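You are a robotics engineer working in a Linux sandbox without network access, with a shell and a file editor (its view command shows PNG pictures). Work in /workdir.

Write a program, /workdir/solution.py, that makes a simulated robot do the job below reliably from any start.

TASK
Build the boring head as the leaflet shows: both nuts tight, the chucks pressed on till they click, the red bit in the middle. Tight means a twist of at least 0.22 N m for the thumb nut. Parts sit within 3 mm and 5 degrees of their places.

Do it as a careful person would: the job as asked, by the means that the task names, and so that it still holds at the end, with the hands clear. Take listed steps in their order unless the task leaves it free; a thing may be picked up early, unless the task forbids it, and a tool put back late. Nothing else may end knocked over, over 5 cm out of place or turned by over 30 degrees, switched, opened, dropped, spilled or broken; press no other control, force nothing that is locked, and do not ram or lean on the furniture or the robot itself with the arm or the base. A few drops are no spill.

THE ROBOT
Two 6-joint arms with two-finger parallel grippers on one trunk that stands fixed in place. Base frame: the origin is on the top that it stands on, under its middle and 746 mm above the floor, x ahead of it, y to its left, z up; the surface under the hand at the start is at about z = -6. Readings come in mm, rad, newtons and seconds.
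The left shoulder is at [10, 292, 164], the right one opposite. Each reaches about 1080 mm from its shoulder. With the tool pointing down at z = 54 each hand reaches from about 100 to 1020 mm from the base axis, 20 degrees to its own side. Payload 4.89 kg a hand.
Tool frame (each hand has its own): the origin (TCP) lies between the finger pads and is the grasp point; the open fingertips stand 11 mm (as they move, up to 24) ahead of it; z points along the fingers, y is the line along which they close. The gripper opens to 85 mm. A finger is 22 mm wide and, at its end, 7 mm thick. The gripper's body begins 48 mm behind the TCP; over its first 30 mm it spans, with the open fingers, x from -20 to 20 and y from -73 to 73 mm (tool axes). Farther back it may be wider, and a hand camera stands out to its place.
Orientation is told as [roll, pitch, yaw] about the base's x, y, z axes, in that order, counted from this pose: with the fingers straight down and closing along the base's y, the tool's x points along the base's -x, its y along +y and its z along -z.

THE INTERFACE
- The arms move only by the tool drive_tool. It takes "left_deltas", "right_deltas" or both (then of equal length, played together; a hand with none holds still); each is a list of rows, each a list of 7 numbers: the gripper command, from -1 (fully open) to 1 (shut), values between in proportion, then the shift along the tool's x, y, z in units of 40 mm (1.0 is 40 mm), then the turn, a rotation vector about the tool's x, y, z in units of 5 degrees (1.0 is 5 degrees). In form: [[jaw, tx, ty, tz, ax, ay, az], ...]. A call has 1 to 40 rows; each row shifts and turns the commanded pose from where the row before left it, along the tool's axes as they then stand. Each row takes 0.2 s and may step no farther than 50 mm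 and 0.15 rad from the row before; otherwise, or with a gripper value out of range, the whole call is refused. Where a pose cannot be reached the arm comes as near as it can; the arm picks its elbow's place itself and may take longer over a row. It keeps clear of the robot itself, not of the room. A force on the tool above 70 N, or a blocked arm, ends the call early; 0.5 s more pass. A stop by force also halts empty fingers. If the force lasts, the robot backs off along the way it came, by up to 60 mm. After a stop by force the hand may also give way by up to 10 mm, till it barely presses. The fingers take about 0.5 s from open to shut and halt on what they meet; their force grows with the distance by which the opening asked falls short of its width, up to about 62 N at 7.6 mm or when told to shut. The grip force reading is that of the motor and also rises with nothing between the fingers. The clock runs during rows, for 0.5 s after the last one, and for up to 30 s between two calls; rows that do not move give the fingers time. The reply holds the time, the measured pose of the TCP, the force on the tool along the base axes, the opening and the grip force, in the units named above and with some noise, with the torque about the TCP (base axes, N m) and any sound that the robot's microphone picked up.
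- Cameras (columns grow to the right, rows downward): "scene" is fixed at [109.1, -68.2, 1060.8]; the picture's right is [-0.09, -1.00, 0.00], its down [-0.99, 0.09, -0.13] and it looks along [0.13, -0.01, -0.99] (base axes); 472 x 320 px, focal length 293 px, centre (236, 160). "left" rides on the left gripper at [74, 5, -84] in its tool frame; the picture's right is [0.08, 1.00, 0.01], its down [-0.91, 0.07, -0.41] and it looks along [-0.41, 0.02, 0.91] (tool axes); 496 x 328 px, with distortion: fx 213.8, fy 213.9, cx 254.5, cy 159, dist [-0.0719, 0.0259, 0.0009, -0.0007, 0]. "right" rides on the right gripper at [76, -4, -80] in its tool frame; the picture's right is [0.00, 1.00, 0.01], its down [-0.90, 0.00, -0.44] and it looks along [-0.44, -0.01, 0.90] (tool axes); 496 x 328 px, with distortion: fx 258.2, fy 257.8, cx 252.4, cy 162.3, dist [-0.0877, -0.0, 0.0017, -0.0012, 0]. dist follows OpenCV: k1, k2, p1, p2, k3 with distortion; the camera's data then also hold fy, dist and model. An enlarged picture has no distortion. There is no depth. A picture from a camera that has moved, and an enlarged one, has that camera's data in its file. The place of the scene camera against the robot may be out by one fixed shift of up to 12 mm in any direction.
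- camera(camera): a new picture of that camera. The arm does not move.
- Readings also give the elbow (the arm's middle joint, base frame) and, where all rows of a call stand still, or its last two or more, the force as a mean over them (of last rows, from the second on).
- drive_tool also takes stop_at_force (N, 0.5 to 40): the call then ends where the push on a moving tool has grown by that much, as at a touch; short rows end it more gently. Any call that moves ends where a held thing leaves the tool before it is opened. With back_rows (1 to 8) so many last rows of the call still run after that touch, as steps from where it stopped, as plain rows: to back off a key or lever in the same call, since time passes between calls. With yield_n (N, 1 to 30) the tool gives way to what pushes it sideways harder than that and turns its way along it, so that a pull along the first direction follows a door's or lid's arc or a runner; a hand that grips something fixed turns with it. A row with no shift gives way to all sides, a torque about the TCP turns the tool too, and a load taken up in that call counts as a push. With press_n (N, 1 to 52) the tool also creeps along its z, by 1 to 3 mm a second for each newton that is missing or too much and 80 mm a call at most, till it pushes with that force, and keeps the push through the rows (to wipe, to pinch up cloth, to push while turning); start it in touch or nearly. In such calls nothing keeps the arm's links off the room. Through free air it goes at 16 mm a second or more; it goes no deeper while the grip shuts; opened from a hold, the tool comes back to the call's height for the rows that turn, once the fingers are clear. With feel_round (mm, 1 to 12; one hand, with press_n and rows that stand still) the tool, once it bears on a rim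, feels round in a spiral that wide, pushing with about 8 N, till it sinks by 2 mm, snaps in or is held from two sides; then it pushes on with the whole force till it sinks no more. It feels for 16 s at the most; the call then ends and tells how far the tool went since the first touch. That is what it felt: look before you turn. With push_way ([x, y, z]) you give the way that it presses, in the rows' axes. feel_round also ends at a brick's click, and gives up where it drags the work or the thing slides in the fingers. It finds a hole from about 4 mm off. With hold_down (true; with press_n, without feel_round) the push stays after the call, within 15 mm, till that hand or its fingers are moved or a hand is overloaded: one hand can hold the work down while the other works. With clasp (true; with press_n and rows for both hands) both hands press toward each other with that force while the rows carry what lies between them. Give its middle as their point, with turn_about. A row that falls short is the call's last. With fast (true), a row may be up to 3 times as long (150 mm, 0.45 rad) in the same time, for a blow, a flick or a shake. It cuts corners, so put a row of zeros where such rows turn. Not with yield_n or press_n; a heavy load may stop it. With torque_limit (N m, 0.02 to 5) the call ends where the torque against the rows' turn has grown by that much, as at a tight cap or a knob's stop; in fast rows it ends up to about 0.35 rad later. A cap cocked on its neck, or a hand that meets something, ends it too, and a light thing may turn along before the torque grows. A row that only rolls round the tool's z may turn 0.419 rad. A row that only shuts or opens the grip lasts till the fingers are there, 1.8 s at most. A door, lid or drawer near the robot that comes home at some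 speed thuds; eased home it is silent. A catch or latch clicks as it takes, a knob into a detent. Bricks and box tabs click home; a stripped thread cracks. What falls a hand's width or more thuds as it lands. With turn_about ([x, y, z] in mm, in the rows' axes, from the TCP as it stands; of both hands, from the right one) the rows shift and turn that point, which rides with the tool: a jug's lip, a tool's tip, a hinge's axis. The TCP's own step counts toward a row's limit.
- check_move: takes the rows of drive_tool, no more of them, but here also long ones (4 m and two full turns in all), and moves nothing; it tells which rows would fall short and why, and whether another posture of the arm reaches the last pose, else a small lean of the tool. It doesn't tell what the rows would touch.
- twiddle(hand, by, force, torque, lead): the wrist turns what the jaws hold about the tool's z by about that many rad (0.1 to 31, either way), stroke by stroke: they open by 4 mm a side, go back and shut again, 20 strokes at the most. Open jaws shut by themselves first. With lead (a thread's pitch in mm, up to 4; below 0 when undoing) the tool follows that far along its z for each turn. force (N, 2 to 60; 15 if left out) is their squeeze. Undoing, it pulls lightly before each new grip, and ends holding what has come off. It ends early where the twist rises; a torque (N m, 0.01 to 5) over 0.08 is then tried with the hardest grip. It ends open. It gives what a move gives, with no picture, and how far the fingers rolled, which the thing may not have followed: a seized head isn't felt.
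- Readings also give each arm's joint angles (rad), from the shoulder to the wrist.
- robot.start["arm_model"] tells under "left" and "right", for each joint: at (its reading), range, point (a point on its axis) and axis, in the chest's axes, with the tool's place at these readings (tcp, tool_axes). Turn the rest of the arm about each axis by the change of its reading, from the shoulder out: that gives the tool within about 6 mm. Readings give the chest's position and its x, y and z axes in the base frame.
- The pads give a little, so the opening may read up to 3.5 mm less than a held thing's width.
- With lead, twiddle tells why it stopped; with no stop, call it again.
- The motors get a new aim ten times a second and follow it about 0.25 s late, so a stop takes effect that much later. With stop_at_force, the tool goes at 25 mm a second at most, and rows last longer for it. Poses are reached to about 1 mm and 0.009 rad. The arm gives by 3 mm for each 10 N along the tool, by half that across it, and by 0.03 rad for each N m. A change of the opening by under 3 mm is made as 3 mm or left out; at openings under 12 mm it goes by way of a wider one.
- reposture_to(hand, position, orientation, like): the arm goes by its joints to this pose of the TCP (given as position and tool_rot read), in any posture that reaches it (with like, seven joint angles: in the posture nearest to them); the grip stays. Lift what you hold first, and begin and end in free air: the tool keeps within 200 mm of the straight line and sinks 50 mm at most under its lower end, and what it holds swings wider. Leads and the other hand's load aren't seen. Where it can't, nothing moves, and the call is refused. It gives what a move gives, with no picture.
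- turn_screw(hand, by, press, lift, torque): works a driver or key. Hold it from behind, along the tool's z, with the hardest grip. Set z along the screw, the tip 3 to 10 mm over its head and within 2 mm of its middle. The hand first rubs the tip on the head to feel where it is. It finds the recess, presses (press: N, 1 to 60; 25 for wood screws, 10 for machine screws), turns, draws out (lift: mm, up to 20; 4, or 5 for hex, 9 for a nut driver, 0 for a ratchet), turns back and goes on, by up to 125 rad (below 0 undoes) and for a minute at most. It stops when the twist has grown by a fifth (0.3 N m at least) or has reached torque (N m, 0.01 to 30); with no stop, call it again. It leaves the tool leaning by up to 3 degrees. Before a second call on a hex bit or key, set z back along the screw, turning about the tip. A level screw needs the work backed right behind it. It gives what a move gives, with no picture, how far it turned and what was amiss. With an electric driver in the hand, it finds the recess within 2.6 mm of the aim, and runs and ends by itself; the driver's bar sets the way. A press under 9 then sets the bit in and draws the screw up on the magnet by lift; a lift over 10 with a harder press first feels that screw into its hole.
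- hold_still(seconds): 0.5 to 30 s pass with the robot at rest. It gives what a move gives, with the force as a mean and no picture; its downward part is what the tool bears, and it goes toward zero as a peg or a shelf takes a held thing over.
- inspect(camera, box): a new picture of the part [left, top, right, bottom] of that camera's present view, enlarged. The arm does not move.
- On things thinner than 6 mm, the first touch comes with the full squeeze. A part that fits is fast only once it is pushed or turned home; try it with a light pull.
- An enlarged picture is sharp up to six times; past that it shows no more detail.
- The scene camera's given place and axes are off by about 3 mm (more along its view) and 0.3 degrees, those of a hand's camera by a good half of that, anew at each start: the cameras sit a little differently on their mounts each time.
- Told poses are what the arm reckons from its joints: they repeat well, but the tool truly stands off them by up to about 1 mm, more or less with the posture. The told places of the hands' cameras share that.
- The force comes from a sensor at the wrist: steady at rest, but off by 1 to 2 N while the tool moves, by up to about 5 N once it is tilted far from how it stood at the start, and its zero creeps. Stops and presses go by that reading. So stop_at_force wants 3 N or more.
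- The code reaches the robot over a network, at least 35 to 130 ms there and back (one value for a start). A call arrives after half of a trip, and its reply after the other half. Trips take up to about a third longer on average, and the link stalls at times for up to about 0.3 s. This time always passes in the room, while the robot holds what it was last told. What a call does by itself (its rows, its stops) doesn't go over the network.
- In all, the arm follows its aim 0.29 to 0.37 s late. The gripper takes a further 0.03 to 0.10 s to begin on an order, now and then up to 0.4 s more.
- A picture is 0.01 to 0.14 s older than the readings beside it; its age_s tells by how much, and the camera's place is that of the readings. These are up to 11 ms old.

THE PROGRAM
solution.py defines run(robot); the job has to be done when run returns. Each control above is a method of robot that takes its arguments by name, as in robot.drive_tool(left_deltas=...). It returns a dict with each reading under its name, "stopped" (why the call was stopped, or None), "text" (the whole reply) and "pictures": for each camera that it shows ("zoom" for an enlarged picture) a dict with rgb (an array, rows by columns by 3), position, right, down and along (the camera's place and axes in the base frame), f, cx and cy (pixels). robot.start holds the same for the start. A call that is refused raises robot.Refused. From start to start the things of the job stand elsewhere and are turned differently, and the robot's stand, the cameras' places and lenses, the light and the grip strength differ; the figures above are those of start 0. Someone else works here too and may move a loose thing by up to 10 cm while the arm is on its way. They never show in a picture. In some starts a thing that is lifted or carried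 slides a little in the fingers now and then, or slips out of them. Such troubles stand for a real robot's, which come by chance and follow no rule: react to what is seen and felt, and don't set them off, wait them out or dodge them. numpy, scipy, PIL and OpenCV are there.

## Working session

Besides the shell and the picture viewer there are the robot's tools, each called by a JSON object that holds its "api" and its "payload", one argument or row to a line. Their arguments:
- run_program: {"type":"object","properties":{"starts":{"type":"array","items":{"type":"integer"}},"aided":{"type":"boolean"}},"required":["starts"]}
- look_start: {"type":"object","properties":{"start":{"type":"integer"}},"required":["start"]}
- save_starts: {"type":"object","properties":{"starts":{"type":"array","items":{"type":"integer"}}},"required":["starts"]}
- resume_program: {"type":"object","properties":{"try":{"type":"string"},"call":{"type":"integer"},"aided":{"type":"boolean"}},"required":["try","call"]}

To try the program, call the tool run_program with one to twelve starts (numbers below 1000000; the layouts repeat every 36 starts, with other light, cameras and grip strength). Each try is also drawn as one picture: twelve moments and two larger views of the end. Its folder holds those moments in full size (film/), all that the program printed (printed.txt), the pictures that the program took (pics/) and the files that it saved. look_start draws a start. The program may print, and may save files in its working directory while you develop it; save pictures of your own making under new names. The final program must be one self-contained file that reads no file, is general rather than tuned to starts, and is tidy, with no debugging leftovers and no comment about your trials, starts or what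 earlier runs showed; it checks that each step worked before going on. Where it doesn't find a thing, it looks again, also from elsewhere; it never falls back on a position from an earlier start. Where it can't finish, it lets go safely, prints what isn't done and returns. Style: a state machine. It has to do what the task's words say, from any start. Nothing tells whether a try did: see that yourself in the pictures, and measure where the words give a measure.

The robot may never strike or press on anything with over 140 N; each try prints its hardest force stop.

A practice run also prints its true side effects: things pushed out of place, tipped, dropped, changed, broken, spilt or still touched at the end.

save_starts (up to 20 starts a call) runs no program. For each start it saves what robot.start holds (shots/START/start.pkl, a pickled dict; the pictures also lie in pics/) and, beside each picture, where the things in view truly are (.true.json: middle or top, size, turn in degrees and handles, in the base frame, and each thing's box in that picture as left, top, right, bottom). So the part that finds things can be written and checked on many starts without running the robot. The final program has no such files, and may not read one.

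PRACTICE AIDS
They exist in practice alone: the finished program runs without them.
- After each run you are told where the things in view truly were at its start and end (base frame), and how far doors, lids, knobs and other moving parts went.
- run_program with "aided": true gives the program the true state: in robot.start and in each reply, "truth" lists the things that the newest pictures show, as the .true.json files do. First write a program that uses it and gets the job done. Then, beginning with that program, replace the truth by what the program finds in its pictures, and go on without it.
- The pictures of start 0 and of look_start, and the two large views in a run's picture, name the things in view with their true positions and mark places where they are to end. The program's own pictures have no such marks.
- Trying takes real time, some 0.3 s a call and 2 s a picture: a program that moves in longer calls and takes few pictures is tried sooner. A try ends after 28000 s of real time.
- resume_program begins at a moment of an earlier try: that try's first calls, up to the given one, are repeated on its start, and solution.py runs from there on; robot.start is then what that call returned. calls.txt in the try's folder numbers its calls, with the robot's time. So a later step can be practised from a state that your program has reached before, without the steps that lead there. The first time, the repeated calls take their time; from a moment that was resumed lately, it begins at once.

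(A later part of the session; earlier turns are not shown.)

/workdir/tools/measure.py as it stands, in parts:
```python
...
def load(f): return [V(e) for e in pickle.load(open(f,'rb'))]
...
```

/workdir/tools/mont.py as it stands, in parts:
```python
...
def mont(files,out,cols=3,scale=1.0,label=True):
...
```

```bash
cd /workdir; ls; ls src tools exp runs; cat src/10_geometry.py; cat exp/lib0.py
```

```text
exp
out
pics
runs
shots
solution.py
src
start0
tools
exp:
e1.py
e2.py
e3.py
e4.py
e5.py
e6.py
e7.py
lib0.py

runs:
002_start0
004_start0
005_start0
005_start36
005_start72
006_start0
007_start0
008_start0
009_start0
010_start0
011_start14
011_start15
011_start17
011_start18
011_start19
011_start4
011_start7
011_start73
011_start8
011_start9

src:
10_geometry.py

tools:
last.sh
m1.py
m2.py
m3.py
m4.py
measure.py
mont.py
showlog.py
truth.py
# ---------------------------------------------------------------- geometry

X, Y, Z = np.eye(3)
TOOL_DOWN = np.diag([-1.0, 1.0, -1.0])


def unit(v):
    v = np.asarray(v, float)
    return v / np.maximum(norm(v, axis=-1, keepdims=True), 1e-9)


def turn(axis, angle):
    return Rotation.from_rotvec(np.asarray(axis, float) * angle).as_matrix()


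def rotvec(R):
    return Rotation.from_matrix(R).as_rotvec()


def swing(a, b):
    """The least rotation that takes direction a to direction b."""
    c = np.cross(a, b)
    return turn(unit(c), np.arctan2(norm(c), a @ b))


def angle_between(a, b):
    return float(np.arctan2(norm(np.cross(a, b)), a @ b))


def wrap(a, period=2 * np.pi):
    return (a + period / 2) % period - period / 2


def heading(v):
    return float(np.arctan2(v[1], v[0]))


def tool_axes(yaw, pitch=0.0, roll=0.0):
    """Fingers down, leant sideways by roll, about the closing line by pitch, then turned by yaw."""
    return turn(Z, yaw) @ turn(Y, pitch) @ turn(X, roll) @ TOOL_DOWN


class Pose:
    def __init__(self, p=(0, 0, 0), R=np.eye(3)):
        self.p, self.R = np.array(p, float), np.array(R, float)

    def __mul__(self, other):
        return Pose(self.p + self.R @ other.p, self.R @ other.R)

    def inv(self):
        return Pose(-self.R.T @ self.p, self.R.T)

    def out(self, points):
        return np.asarray(points, float) @ self.R.T + self.p

    def into(self, points):
        return (np.asarray(points, float) - self.p) @ self.R

    def shifted(self, d):
        return Pose(self.p + d, self.R)

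    @property
    def z(self):
        return self.R[:, 2]


class Solid(NamedTuple):
    """An upright box (half sizes a, b), tube or gear (radius a), or a ring drawn on a face."""
    form: str
    a: float
    b: float
    z0: float
    z1: float
    x: float = 0.0
    y: float = 0.0

    def scaled(self, s):
        return Solid(self.form, *(s * v for v in self[1:]))

    def distance(self, P):
        x, y = P[..., 0] - self.x, P[..., 1] - self.y
        gaps = [np.maximum(self.z0 - P[..., 2], P[..., 2] - self.z1)]
        if self.form == "box":
            gaps += [np.abs(x) - self.a, np.abs(y) - self.b]
        else:
            gaps += [np.hypot(x, y) - self.a]
        gaps = np.array(gaps)
        return norm(np.maximum(gaps, 0), axis=0) + np.minimum(gaps.max(0), 0)

    def hides(self, P, eye, grow=-0.25):
        """Which of the points this solid hides from the eye."""
        o, d = P - [self.x, self.y, (self.z0 + self.z1) / 2], eye - P + 1e-9
        half = np.array([self.a, self.b, (self.z1 - self.z0) / 2]) + grow
        near, far = (-o - half * np.sign(d)) / d, (-o + half * np.sign(d)) / d
        if self.form != "box":
            a, b = (d[:, :2] ** 2).sum(1), (o[:, :2] * d[:, :2]).sum(1)
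            root = np.sqrt(np.maximum(b * b - a * ((o[:, :2] ** 2).sum(1) - half[0] ** 2), 0))
            near[:, :2], far[:, :2] = ((-b - root) / a)[:, None], ((-b + root) / a)[:, None]
        return np.maximum(near.max(1), 0) < np.minimum(far.min(1), 1)

    def outline(self, eye, step):
        """Points and tangents along the edges that may show from the eye."""
        centre, lines, loops = np.array([self.x, self.y, 0.0]), [], []
        if self.form == "box":
            corners = centre + [[-self.a, -self.b, 0], [self.a, -self.b, 0], [self.a, self.b, 0], [-self.a, self.b, 0]]
            for c, d in zip(corners, np.roll(corners, 1, axis=0)):
                lines += [(c + Z * self.z1, d + Z * self.z1), (c + Z * self.z0, d + Z * self.z0),
                          (c + Z * self.z0, c + Z * self.z1)]
        elif self.form == "gear":
            face = self.z1 if eye[2] > self.z0 else self.z0
            flanks = [[[r * np.cos(t + side * h), r * np.sin(t + side * h), face]
                       for r, h in ((self.b, TOOTH_ROOT), (self.a, TOOTH_TIP))]
                      for t in np.arange(TEETH) * TOOTH for side in (-1, 1)]
            lines += [(np.array(c), np.array(d)) for c, d in flanks]
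        else:
            n = int(np.clip(2 * np.pi * self.a / step, 12, 90))
            t = np.arange(n) * 2 * np.pi / n
            radial = np.c_[np.cos(t), np.sin(t), 0 * t]
            for z in {self.z0, self.z1}:
                loops.append((centre + self.a * radial + Z * z, np.cross(Z, radial)))
            away = np.hypot(*(eye - centre)[:2])
            if self.form == "tube" and away > 1.2 * self.a:
                for side in (-1, 1):
                    t = heading(eye - centre) + side * np.arccos(self.a / away)
                    c = centre + self.a * np.array([np.cos(t), np.sin(t), 0])
                    lines.append((c + Z * self.z0, c + Z * self.z1))
        for c, d in lines:
            length = norm(d - c)
            n = int(np.clip(length / step, 1, 40))
            loops.append((c + np.outer((np.arange(n) + 0.5) / n, d - c), np.tile((d - c) / length, (n, 1))))
        return np.vstack([p for p, _ in loops]), np.vstack([t for _, t in loops])


def box(length, width, z0, z1, x=0.0, y=0.0):
    return Solid("box", length / 2, width / 2, z0, z1, x, y)


def tube(diameter, z0, z1, x=0.0, y=0.0):
    return Solid("tube", diameter / 2, diameter / 2, z0, z1, x, y)


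def ring(diameter, z, x=0.0, y=0.0):
    return Solid("ring", diameter / 2, diameter / 2, z, z, x, y)


import time, pickle
import numpy as np, cv2
from scipy.spatial.transform import Rotation as Rot
np.set_printoptions(precision=2,suppress=True,linewidth=200)
R0=np.diag([-1.,1,-1])
def rz(a): return Rot.from_rotvec([0,0,a]).as_matrix()
def ry(a): return Rot.from_rotvec([0,a,0]).as_matrix()
def rx(a): return Rot.from_rotvec([a,0,0]).as_matrix()
def down(yaw,pitch=0): return rz(np.radians(yaw))@ry(np.radians(pitch))@R0
class Arm:
    def __init__(s,robot,hand):
        s.robot=robot;s.hand=hand;s.note(robot.start);s.jaw=1-2*min(85,s.open)/85
        if hand in robot.start['pictures']: p=robot.start['pictures'][hand]
        else: p=robot.camera(camera=hand)['pictures'][hand]
        s.cp=s.R.T@(p['position']-s.p); s.cR=s.R.T@np.array([p['right'],p['down'],p['along']]).T; s.K=p
    def note(s,r):
        h=s.hand;s.r=r
        s.p=np.array(r[h+'_position']);s.R=Rot.from_euler('xyz',r[h+'_tool_rot']).as_matrix()@R0
        s.F=np.array(r[h+'_ft_force']);s.T=np.array(r[h+'_ft_torque']);s.open=r[h+'_opening'];s.q=np.array(r[h+'_joint angles'])
        return r
    def rows(s,p,R,step=45,ang=.14):
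        rv=Rot.from_matrix(s.R.T@R).as_rotvec()
        n=int(max(1,np.ceil(np.linalg.norm(p-s.p)/step),np.ceil(np.linalg.norm(rv)/ang)))
        return [[s.jaw,*((s.R@Rot.from_rotvec(rv*i/n).as_matrix()).T@(p-s.p)/n/40),*(rv/n/np.radians(5))] for i in range(n)]
    def drive(s,rows,**k):
        rows=[[float(v) for v in r] for r in rows]
        for i in range(0,len(rows),40):
            r=s.note(s.robot.drive_tool(**{s.hand+'_deltas':rows[i:i+40]},**k))
        return r
    def go(s,p=None,R=None,w=None,step=45,ang=.14,v=True,**k):
        p=s.p if p is None else np.array(p,float);R=s.R if R is None else R
        if w is not None:s.jaw=1-2*w/85
        r=s.drive(s.rows(p,R,step,ang),**k)
        if v: s.show(f'go err {s.p-p} {np.degrees(Rot.from_matrix(R@s.R.T).as_rotvec())}')
        return r
    def show(s,m):
        r=s.r
        ex=[l for l in r['text'].split('\n') if not l.startswith(('left_','right_','chest','time_s','left joints','right joints')) and l!=r['stopped']]
        print(f"{r['time_s']:.1f} {s.hand[0]} {m} p{s.p} F{s.F} T{s.T} o{s.open} g{r[s.hand+'_grip_force']}",(r['stopped'] or '')[:200].replace('the force on the tool changed by as much as was asked; the commanded pose now lies on the row','TOUCH'),ex or '')
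    def grip(s,w):
        s.jaw=1-2*w/85; s.drive([[s.jaw,0,0,0,0,0,0]]); s.show(f'grip {w}')
    def pic(s):
        return s.robot.camera(camera=s.hand)['pictures'][s.hand]
    def zoom(s,P,rad):
        c=s.cR.T@(s.R.T@(np.array(P)-s.p)-s.cp);K=s.K
        x,y=c[:2]/c[2];r2=x*x+y*y;d=1+K['dist'][0]*r2+K['dist'][1]*r2*r2
        u,v=K['cx']+K['f']*x*d,K['cy']+K['f']*y*d;h=max(27.4,rad/c[2]*K['f']);w=h*496/328
        box=[int(max(0,u-w)),int(max(0,v-h)),int(min(496,u+w)),int(min(328,v+h))]
        return s.robot.inspect(camera=s.hand,box=box)['pictures']['zoom']
    def look(s,P,R,dist,**k):
        s.go(np.array(P)-R@(s.cp+s.cR[:,2]*dist),R,**k)

def quiet():
    print('\n'*3000)
class Arm2(Arm):
    def __init__(s,*a):
        super().__init__(*a);s.sync()
    def sync(s): s.cp_,s.cR_=s.p.copy(),s.R.copy()
    def rows(s,p,R,step=45,ang=.14):
        rv=Rot.from_matrix(s.cR_.T@R).as_rotvec()
        n=int(max(1,np.ceil(np.linalg.norm(p-s.cp_)/step),np.ceil(np.linalg.norm(rv)/ang)))
        return [[s.jaw,*((s.cR_@Rot.from_rotvec(rv*i/n).as_matrix()).T@(p-s.cp_)/n/40),*(rv/n/np.radians(5))] for i in range(n)]
    def go(s,p=None,R=None,**k):
        p=s.cp_ if p is None else np.array(p,float);R=s.cR_ if R is None else R
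        r=super().go(p,R,**k);s.cp_,s.cR_=p.copy(),R
        if r['stopped']: s.cp_[2]=s.p[2]
        if 'out of reach' in r['text'] or np.linalg.norm(s.p-s.cp_)>1.3: s.sync()
        else: s.cp_+=.3*(s.p-s.cp_)
        return r
    def press(s,n,rows=5,**k):
        s.drive([[s.jaw,0,0,0,0,0,0]]*rows,press_n=n,**k);s.show(f'press {n} {k}');s.cp_=s.p.copy()
    def truth(s,name,near):
        t=s.robot.camera(camera=s.hand).get('truth',[])
        print('   truth',[(x['centre'],x['yaw'],x['tilt']) for x in t if name in x['name'] and np.linalg.norm(np.array(x['centre'][:2])-near[:2])<25])
S=.95;T=-6.3;H=np.array([282.3,-95.8,T+30*S]);ex=np.array([np.cos(np.radians(79.55)),np.sin(np.radians(79.55)),0]);Z=np.array([0,0,1.])
def tip(w): return np.interp(w,[0,10,25,40,55,70,85],[23.8,24,23.8,22.3,19.9,16,10.7])
def pick(A,P,yaw,w,h,up=150,pre=14):
    P=np.array(P,float);A.go([*A.p[:2],max(A.p[2],up)],v=False);A.go([*P[:2],up],down(yaw),w=w+pre,v=False);A.go(P+Z*(tip(w)+h),step=25);A.grip(max(0,w-10));off=A.p-P;off-=A.R[:,1]*(off@A.R[:,1]);A.off=A.R.T@off
    A.go([*P[:2],up],v=False)
def put(A,P,yaw,depth,n=8,rad=35):
    D=down(yaw);Q=P+D@A.off
    A.go([*Q[:2],A.p[2]],D,v=False);A.go(Q+Z*4,v=False,step=25);A.zoom(P,rad);A.go(Q-Z*(depth+2),step=2,stop_at_force=4);print('  sunk',Q[2]-A.p[2])
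    if Q[2]-A.p[2]<depth-1: A.press(n,feel_round=3);print('  sunk',Q[2]-A.p[2])
    A.zoom(P,rad);A.sync()
def rel(A,w,name,P):
    A.grip(w);A.go([*A.p[:2],160],v=False);A.truth(name,P)
```

```bash
cd /workdir; cat tools/measure.py; cat tools/mont.py; cat tools/truth.py; cat exp/e7.py; cat tools/last.sh
```

```text
import sys,pickle,cv2,numpy as np
from typing import NamedTuple
from numpy.linalg import norm
from scipy.spatial.transform import Rotation
from scipy import ndimage
sys.path.insert(0,'tools')
from mont import mont
np.set_printoptions(precision=2,suppress=True,linewidth=200)
TEETH=16;TOOTH=2*np.pi/TEETH;TOOTH_ROOT=0.11;TOOTH_TIP=0.035
exec(open('src/10_geometry.py').read())
class V:
    def __init__(s,e):
        p=e['pic'];s.e=e;s.tool=Pose(e['p'],e['R']);s.cam0=Pose(p['position'],np.array([p['right'],p['down'],p['along']]).T);s.f=p['f'];s.c=np.array([p['cx'],p['cy']])-.5
        s.rgb=p['rgb'];s.img=cv2.GaussianBlur(np.sqrt(s.rgb.astype(np.float32)+10),(0,0),.8);s.cal=np.zeros(6)
    def cam(s,cal=None):
        cal=s.cal if cal is None else cal
        return Pose(s.cam0.p+s.tool.R@cal[:3],turn(s.tool.R@cal[3:],.01)@s.cam0.R)
    def proj(s,P,cal=None):
        c=s.cam(cal).into(P);return c[...,:2]/c[...,2:]*s.f+s.c
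    def ground(s,uv,z):
        c=s.cam();d=c.R@np.r_[(np.array(uv)-s.c)/s.f,1];return c.p+d*(z-c.p[2])/d[2]
def ortho(v,pose,z,hx,hy,res):
    g=np.stack(np.meshgrid(np.arange(-hx,hx,res),np.arange(hy,-hy,-res)),-1);P=pose.out(np.dstack([g,np.full(g.shape[:2],z)]))
    uv=v.proj(P).astype(np.float32);return cv2.remap(v.rgb,uv[...,0],uv[...,1],cv2.INTER_CUBIC)[:,:,::-1].copy()
def tri(obs):
    A=np.zeros((3,3));b=np.zeros(3)
    for v,uv in obs:
        c=v.cam();d=unit(c.R@np.r_[(np.array(uv)-v.c)/v.f,1]);M=np.eye(3)-np.outer(d,d);A+=M;b+=M@c.p
    return np.linalg.solve(A,b)
def fit(views,model,par,free,cal=False,ranges=(12,8,5,3,3,2),occl=True,prior=None):
    par=dict(par);c0=views[0].cal.copy()
    x=np.r_[[par[k] for k in free],c0 if cal else []]
    def pts(x,v):
        p=dict(par,**dict(zip(free,x)));c=x[-6:] if cal else v.cal
        pose,sol=model(p,v);eye=pose.into(v.cam(c).p)
        o=[s.outline(eye,.001) for s in sol];P=np.vstack([a for a,b in o]);T=np.vstack([b for a,b in o])
        return pose,sol,eye,P,T,c
    for D in ranges:
        rows=[];dr=[]
        for v in views:
            pose,sol,eye,P,T,c=pts(x,v);ok=np.ones(len(P),bool)
            for s in sol:
                if s.form!='ring':ok&=~s.hides(P,eye)
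            W=pose.out(P)
            if occl:
              for sg in(-1,1):ok&=~box(26,60,-70,13,0,sg*(v.e['open']/2+29)).hides(v.tool.into(W),v.tool.into(v.cam(c).p),1.5)
            u=v.proj(W,c);t=unit(v.proj(pose.out(P+.01*T),c)-u);n=np.c_[-t[:,1],t[:,0]]
            h,w=v.img.shape[:2];ok&=(u[:,0]>3)&(u[:,0]<w-4)&(u[:,1]>3)&(u[:,1]<h-4)
            J=[]
            for k in range(len(x)):
                x2=x.copy();x2[k]+=1e-3;po,_,_,P2,_,c2=pts(x2,v);J.append(((v.proj(po.out(P2),c2)-u)*n).sum(1)/1e-3)
            J=np.array(J).T[ok];u=u[ok];n=n[ok];d=np.arange(-D-1,D+1.01,.5)
            q=(u[:,None]+d[None,:,None]*n[:,None]).astype(np.float32);pr=cv2.remap(v.img,q[...,0],q[...,1],cv2.INTER_CUBIC,borderMode=cv2.BORDER_REPLICATE)
            E=norm(pr[:,2:]-pr[:,:-2],axis=2);a,b,cc=E[:,:-2],E[:,1:-1],E[:,2:];pk=(b>a)&(b>=cc)
            pos=d[2:-2]+np.where(pk,.25*(a-cc)/np.minimum(a-2*b+cc,-1e-6),0);st=pk*b**2/(b**2+.15**2)
            rows.append((J,pos,st));dr.append(u)
        J=np.vstack([r[0] for r in rows]);pos=np.vstack([r[1] for r in rows]);st=np.vstack([r[2] for r in rows]);dx=np.zeros(len(x))
        reg=np.r_[np.full(len(free),1e-2),[2,2,2,50,50,50] if cal else []];x0=np.r_[x[:len(free)],np.zeros(6) if cal else []]
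        for sg in np.geomspace(D/2,max(.8,D/6),12):
            w=st*np.exp(-.5*((pos-(J@dx)[:,None])/sg)**2);S=w.sum(1);m=(w*pos).sum(1)/(S+1e-9);W=S/(S+.3)
            dx=np.linalg.solve(J.T@(J*W[:,None])+np.diag(reg),J.T@(W*m)+reg*(x0-x))
        x=x+dx
    par.update(zip(free,x))
    if cal:
        for v in views:v.cal=x[-6:].copy()
    ims=[]
    for v,u in zip(views,dr):
        im=cv2.resize(v.rgb[:,:,::-1],None,fx=2,fy=2,interpolation=cv2.INTER_CUBIC)
        for a in u:cv2.circle(im,tuple(np.round((a*2+.5)*16).astype(int)),12,(0,255,0),-1,cv2.LINE_AA,4)
        ims.append(im)
    print({k:round(float(par[k]),2) for k in free},'cal',x[-6:] if cal else '', 'score %.2f'%W.mean())
    return par,ims
def load(f): return [V(e) for e in pickle.load(open(f,'rb'))]
def P4(p): return Pose([p['x'],p['y'],p['z']],turn(Z,np.radians(p.get('yaw',0)))@turn(Y,np.radians(p.get('tilt',0))))
def grid(im,hx,hy,res,st=10):
    for x in np.arange(-(hx//st)*st,hx,st):
        cv2.line(im,(int((x+hx)/res),0),(int((x+hx)/res),9999),(0,255,0) if x%50 else (0,0,255),1)
    for y in np.arange(-(hy//st)*st,hy,st):
        cv2.line(im,(0,int((hy-y)/res)),(9999,int((hy-y)/res)),(0,255,0) if y%50 else (0,0,255),1)
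    return im
import sys,cv2,numpy as np
def mont(files,out,cols=3,scale=1.0,label=True):
    ims=[cv2.imread(f) if isinstance(f,str) else f for f in files]
    ims=[cv2.resize(i,None,fx=scale,fy=scale,interpolation=cv2.INTER_CUBIC if scale>1 else cv2.INTER_AREA) for i in ims]
    h=max(i.shape[0] for i in ims);w=max(i.shape[1] for i in ims)
    rows=(len(ims)+cols-1)//cols
    M=np.zeros((rows*h,cols*w,3),np.uint8)
    for k,i in enumerate(ims):
        if label and isinstance(files[k],str): cv2.putText(i,'/'.join(files[k].split('/')[-3:]).replace('/pics',''),(3,12),0,0.4,(0,255,255),1)
        M[k//cols*h:k//cols*h+i.shape[0],k%cols*w:k%cols*w+i.shape[1]]=i
    cv2.imwrite(out,M)
if __name__=='__main__':
    mont(sys.argv[4:],sys.argv[1],int(sys.argv[2]),float(sys.argv[3]))
import json,sys,pickle
for s in sys.argv[1:]:
    t=[]
    for c in('scene','left','right'):
        for x in json.load(open(f'shots/{s}/pics/000_{c}.true.json'))['things']:
            if not any(y['centre']==x['centre'] for y in t): t.append(x)
    st=pickle.load(open(f'shots/{s}/start.pkl','rb'))
    print('--',s, json.load(open(f'shots/{s}/pics/000_scene.json'))['position'],st['left_position'],st['right_position'])
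    by={}
    for x in t: by.setdefault(x['name'],[]).append(x)
    for n,l in by.items():
        print('  ',n,[int(v) for v in l[0]['size']],' '.join(f"({x['centre'][0]:.0f},{x['centre'][1]:.0f},{x['centre'][2]:.0f} y{x['yaw']:.0f} t{x['tilt']})" if n in('quick chuck','gear cover','head leaflet') or x['tilt'] else f"({x['centre'][0]:.0f},{x['centre'][1]:.0f},{x['centre'][2]:.0f})" for x in l))
def run(robot):
    L=Arm2(robot,'left');R=Arm2(robot,'right')
    log=[];truth=[]
    def keep(A,name,r):
        z=list(r['pictures'].values())[0];z=dict(z);z['rgb']=cv2.imencode('.png',z['rgb'])[1]
        log.append(dict(name=name,hand=A.hand,pic=z,p=A.p,R=A.R,q=A.q,open=A.open,cp=A.cp,cR=A.cR))
        for t in r.get('truth',[]):
            if not any(np.linalg.norm(np.subtract(t['centre'],u['centre']))<3 for u in truth):truth.append(t)
    for A,m in((L,1),(R,-1)):
        A.go([*A.p[:2],400],v=False);A.go([380,m*520,400],down(0),v=False)
    for A,m in((L,1),(R,-1)):
        keep(A,'fingers85',robot.inspect(camera=A.hand,box=[60,100,436,328]))
        for y in(350,115):
            D=down(90*m,14);A.go(np.array([300,m*y,450])-D@A.cp,D)
            keep(A,'full',robot.camera(camera=A.hand))
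            for b in([40,0,260,130],[236,0,456,130],[40,110,260,240],[236,110,456,240]):
                keep(A,'survey',robot.inspect(camera=A.hand,box=b))
        A.go([330,m*60,330],down(0,-22));keep(A,'leaflet',robot.inspect(camera=A.hand,box=[0,0,496,328]))
        A.go([380,m*520,400],down(0),v=False)
    keep(A,'scene',robot.camera(camera='scene'))
    pickle.dump((log,truth),open('log.pkl','wb'))
    quiet()
cd /workdir; n=$(ls runs | tail -1 | cut -d_ -f1); for d in runs/${n}_*; do echo "== $d"; grep . $d/printed.txt | tail -n ${1:-200} | sed "s/stopped in row.*TOUCH.*/TOUCH/; s/  */ /g; s/; the commanded pose is now the measured one//" | cut -c1-${2:-330}; done
```

```bash
cd /workdir; cat > tools/v11.py <<'E'
import sys,pickle,cv2,numpy as np
sys.path.insert(0,'tools')
from mont import mont
log,truth=pickle.load(open(f'runs/011_start{sys.argv[1]}/log.pkl','rb'))
ims=[cv2.imdecode(e['pic']['rgb'],1)[:,:,::-1].copy() for e in log]
print([(e['name'],i.shape,round(e['pic']['f'])) for e,i in zip(log,ims)])
print(truth[:3])
mont([i for e,i in zip(log,ims) if e['name'] in sys.argv[2:]],'out/a.png',4)
E
python3 tools/v11.py 14 full leaflet fingers85 scene
```

```text
[('fingers85', (324, 496, 3), 233), ('full', (328, 496, 3), 189), ('survey', (324, 496, 3), 399), ('survey', (324, 496, 3), 396), ('survey', (324, 496, 3), 400), ('survey', (324, 496, 3), 396), ('full', (328, 496, 3), 189), ('survey', (324, 496, 3), 399), ('survey', (324, 496, 3), 396), ('survey', (324, 496, 3), 400), ('survey', (324, 496, 3), 396), ('leaflet', (324, 496, 3), 177), ('fingers85', (324, 496, 3), 242), ('full', (328, 496, 3), 203), ('survey', (324, 496, 3), 412), ('survey', (324, 496, 3), 417), ('survey', (324, 496, 3), 419), ('survey', (324, 496, 3), 426), ('full', (328, 496, 3), 203), ('survey',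 (324, 496, 3), 412), ('survey', (324, 496, 3), 417), ('survey', (324, 496, 3), 419), ('survey', (324, 496, 3), 426), ('leaflet', (324, 496, 3), 179), ('scene', (320, 472, 3), 402)]
[{'name': 'ball bearing', 'centre': [6.0, 266.0, 0.0], 'size': [26.0, 26.0, 12.0], 'yaw': 11.0, 'tilt': 0, 'foot_top_z': [-6.0, 6.0]}, {'name': 'geared spindle', 'centre': [355.0, 340.0, 10.0], 'size': [44.0, 44.0, 63.0], 'yaw': -142.0, 'tilt': 113, 'foot_top_z': [-26.0, 46.0]}, {'name': 'ball bearing', 'centre': [424.0, -88.0, 0.0], 'size': [26.0, 26.0, 12.0], 'yaw': 105.0, 'tilt': 0, 'foot_top_z': [-6.0, 6.0]}]
```

View /workdir/out/a.png

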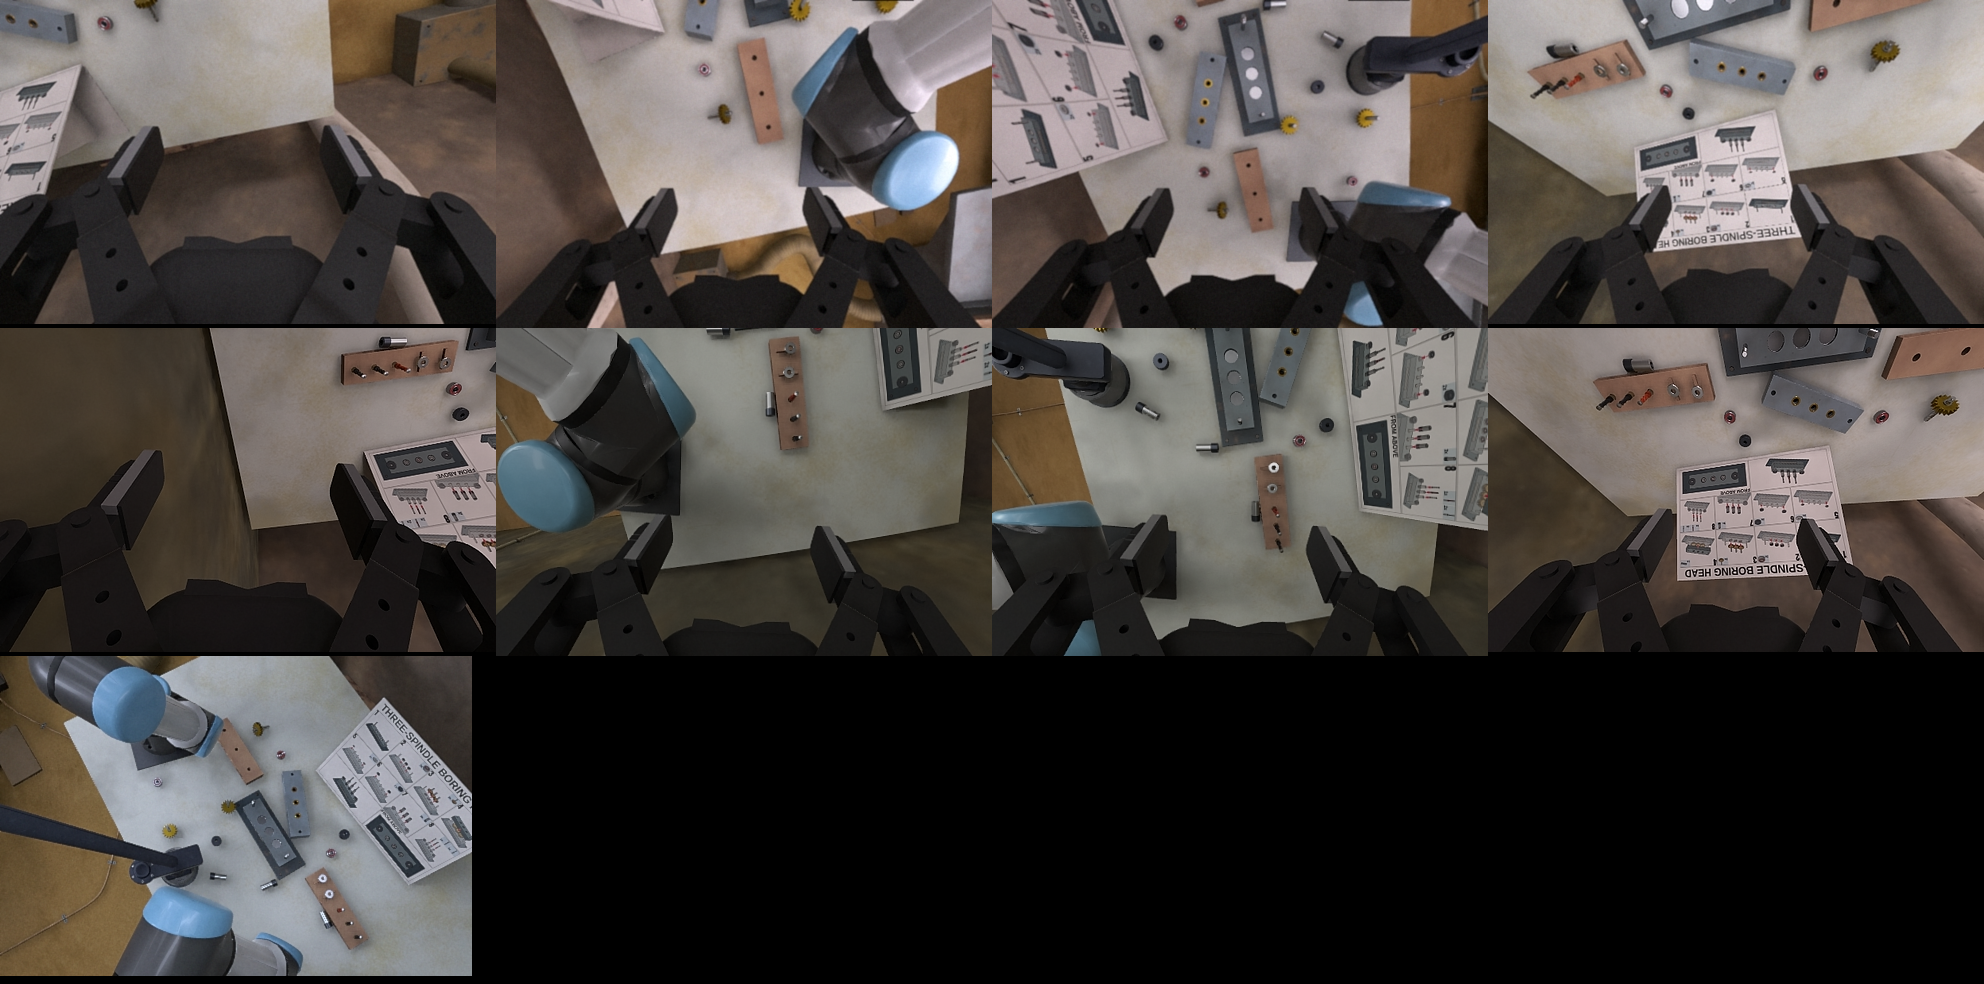

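```bash
cd /workdir; python3 tools/v11.py 14 survey >/dev/null; cat > /tmp/a.py <<'E'
import sys,pickle,cv2,numpy as np
sys.path.insert(0,'tools')
from mont import mont
o=[]
for s in (73,4,7,8,9,15,17,18):
    log,truth=pickle.load(open(f'runs/011_start{s}/log.pkl','rb'))
    o+=[cv2.imdecode(log[k]['pic']['rgb'],1)[:,:,::-1].copy() for k in (6,18)]
mont(o,'out/b.png',4)
E
python3 /tmp/a.py
```

```text
(no output)
```

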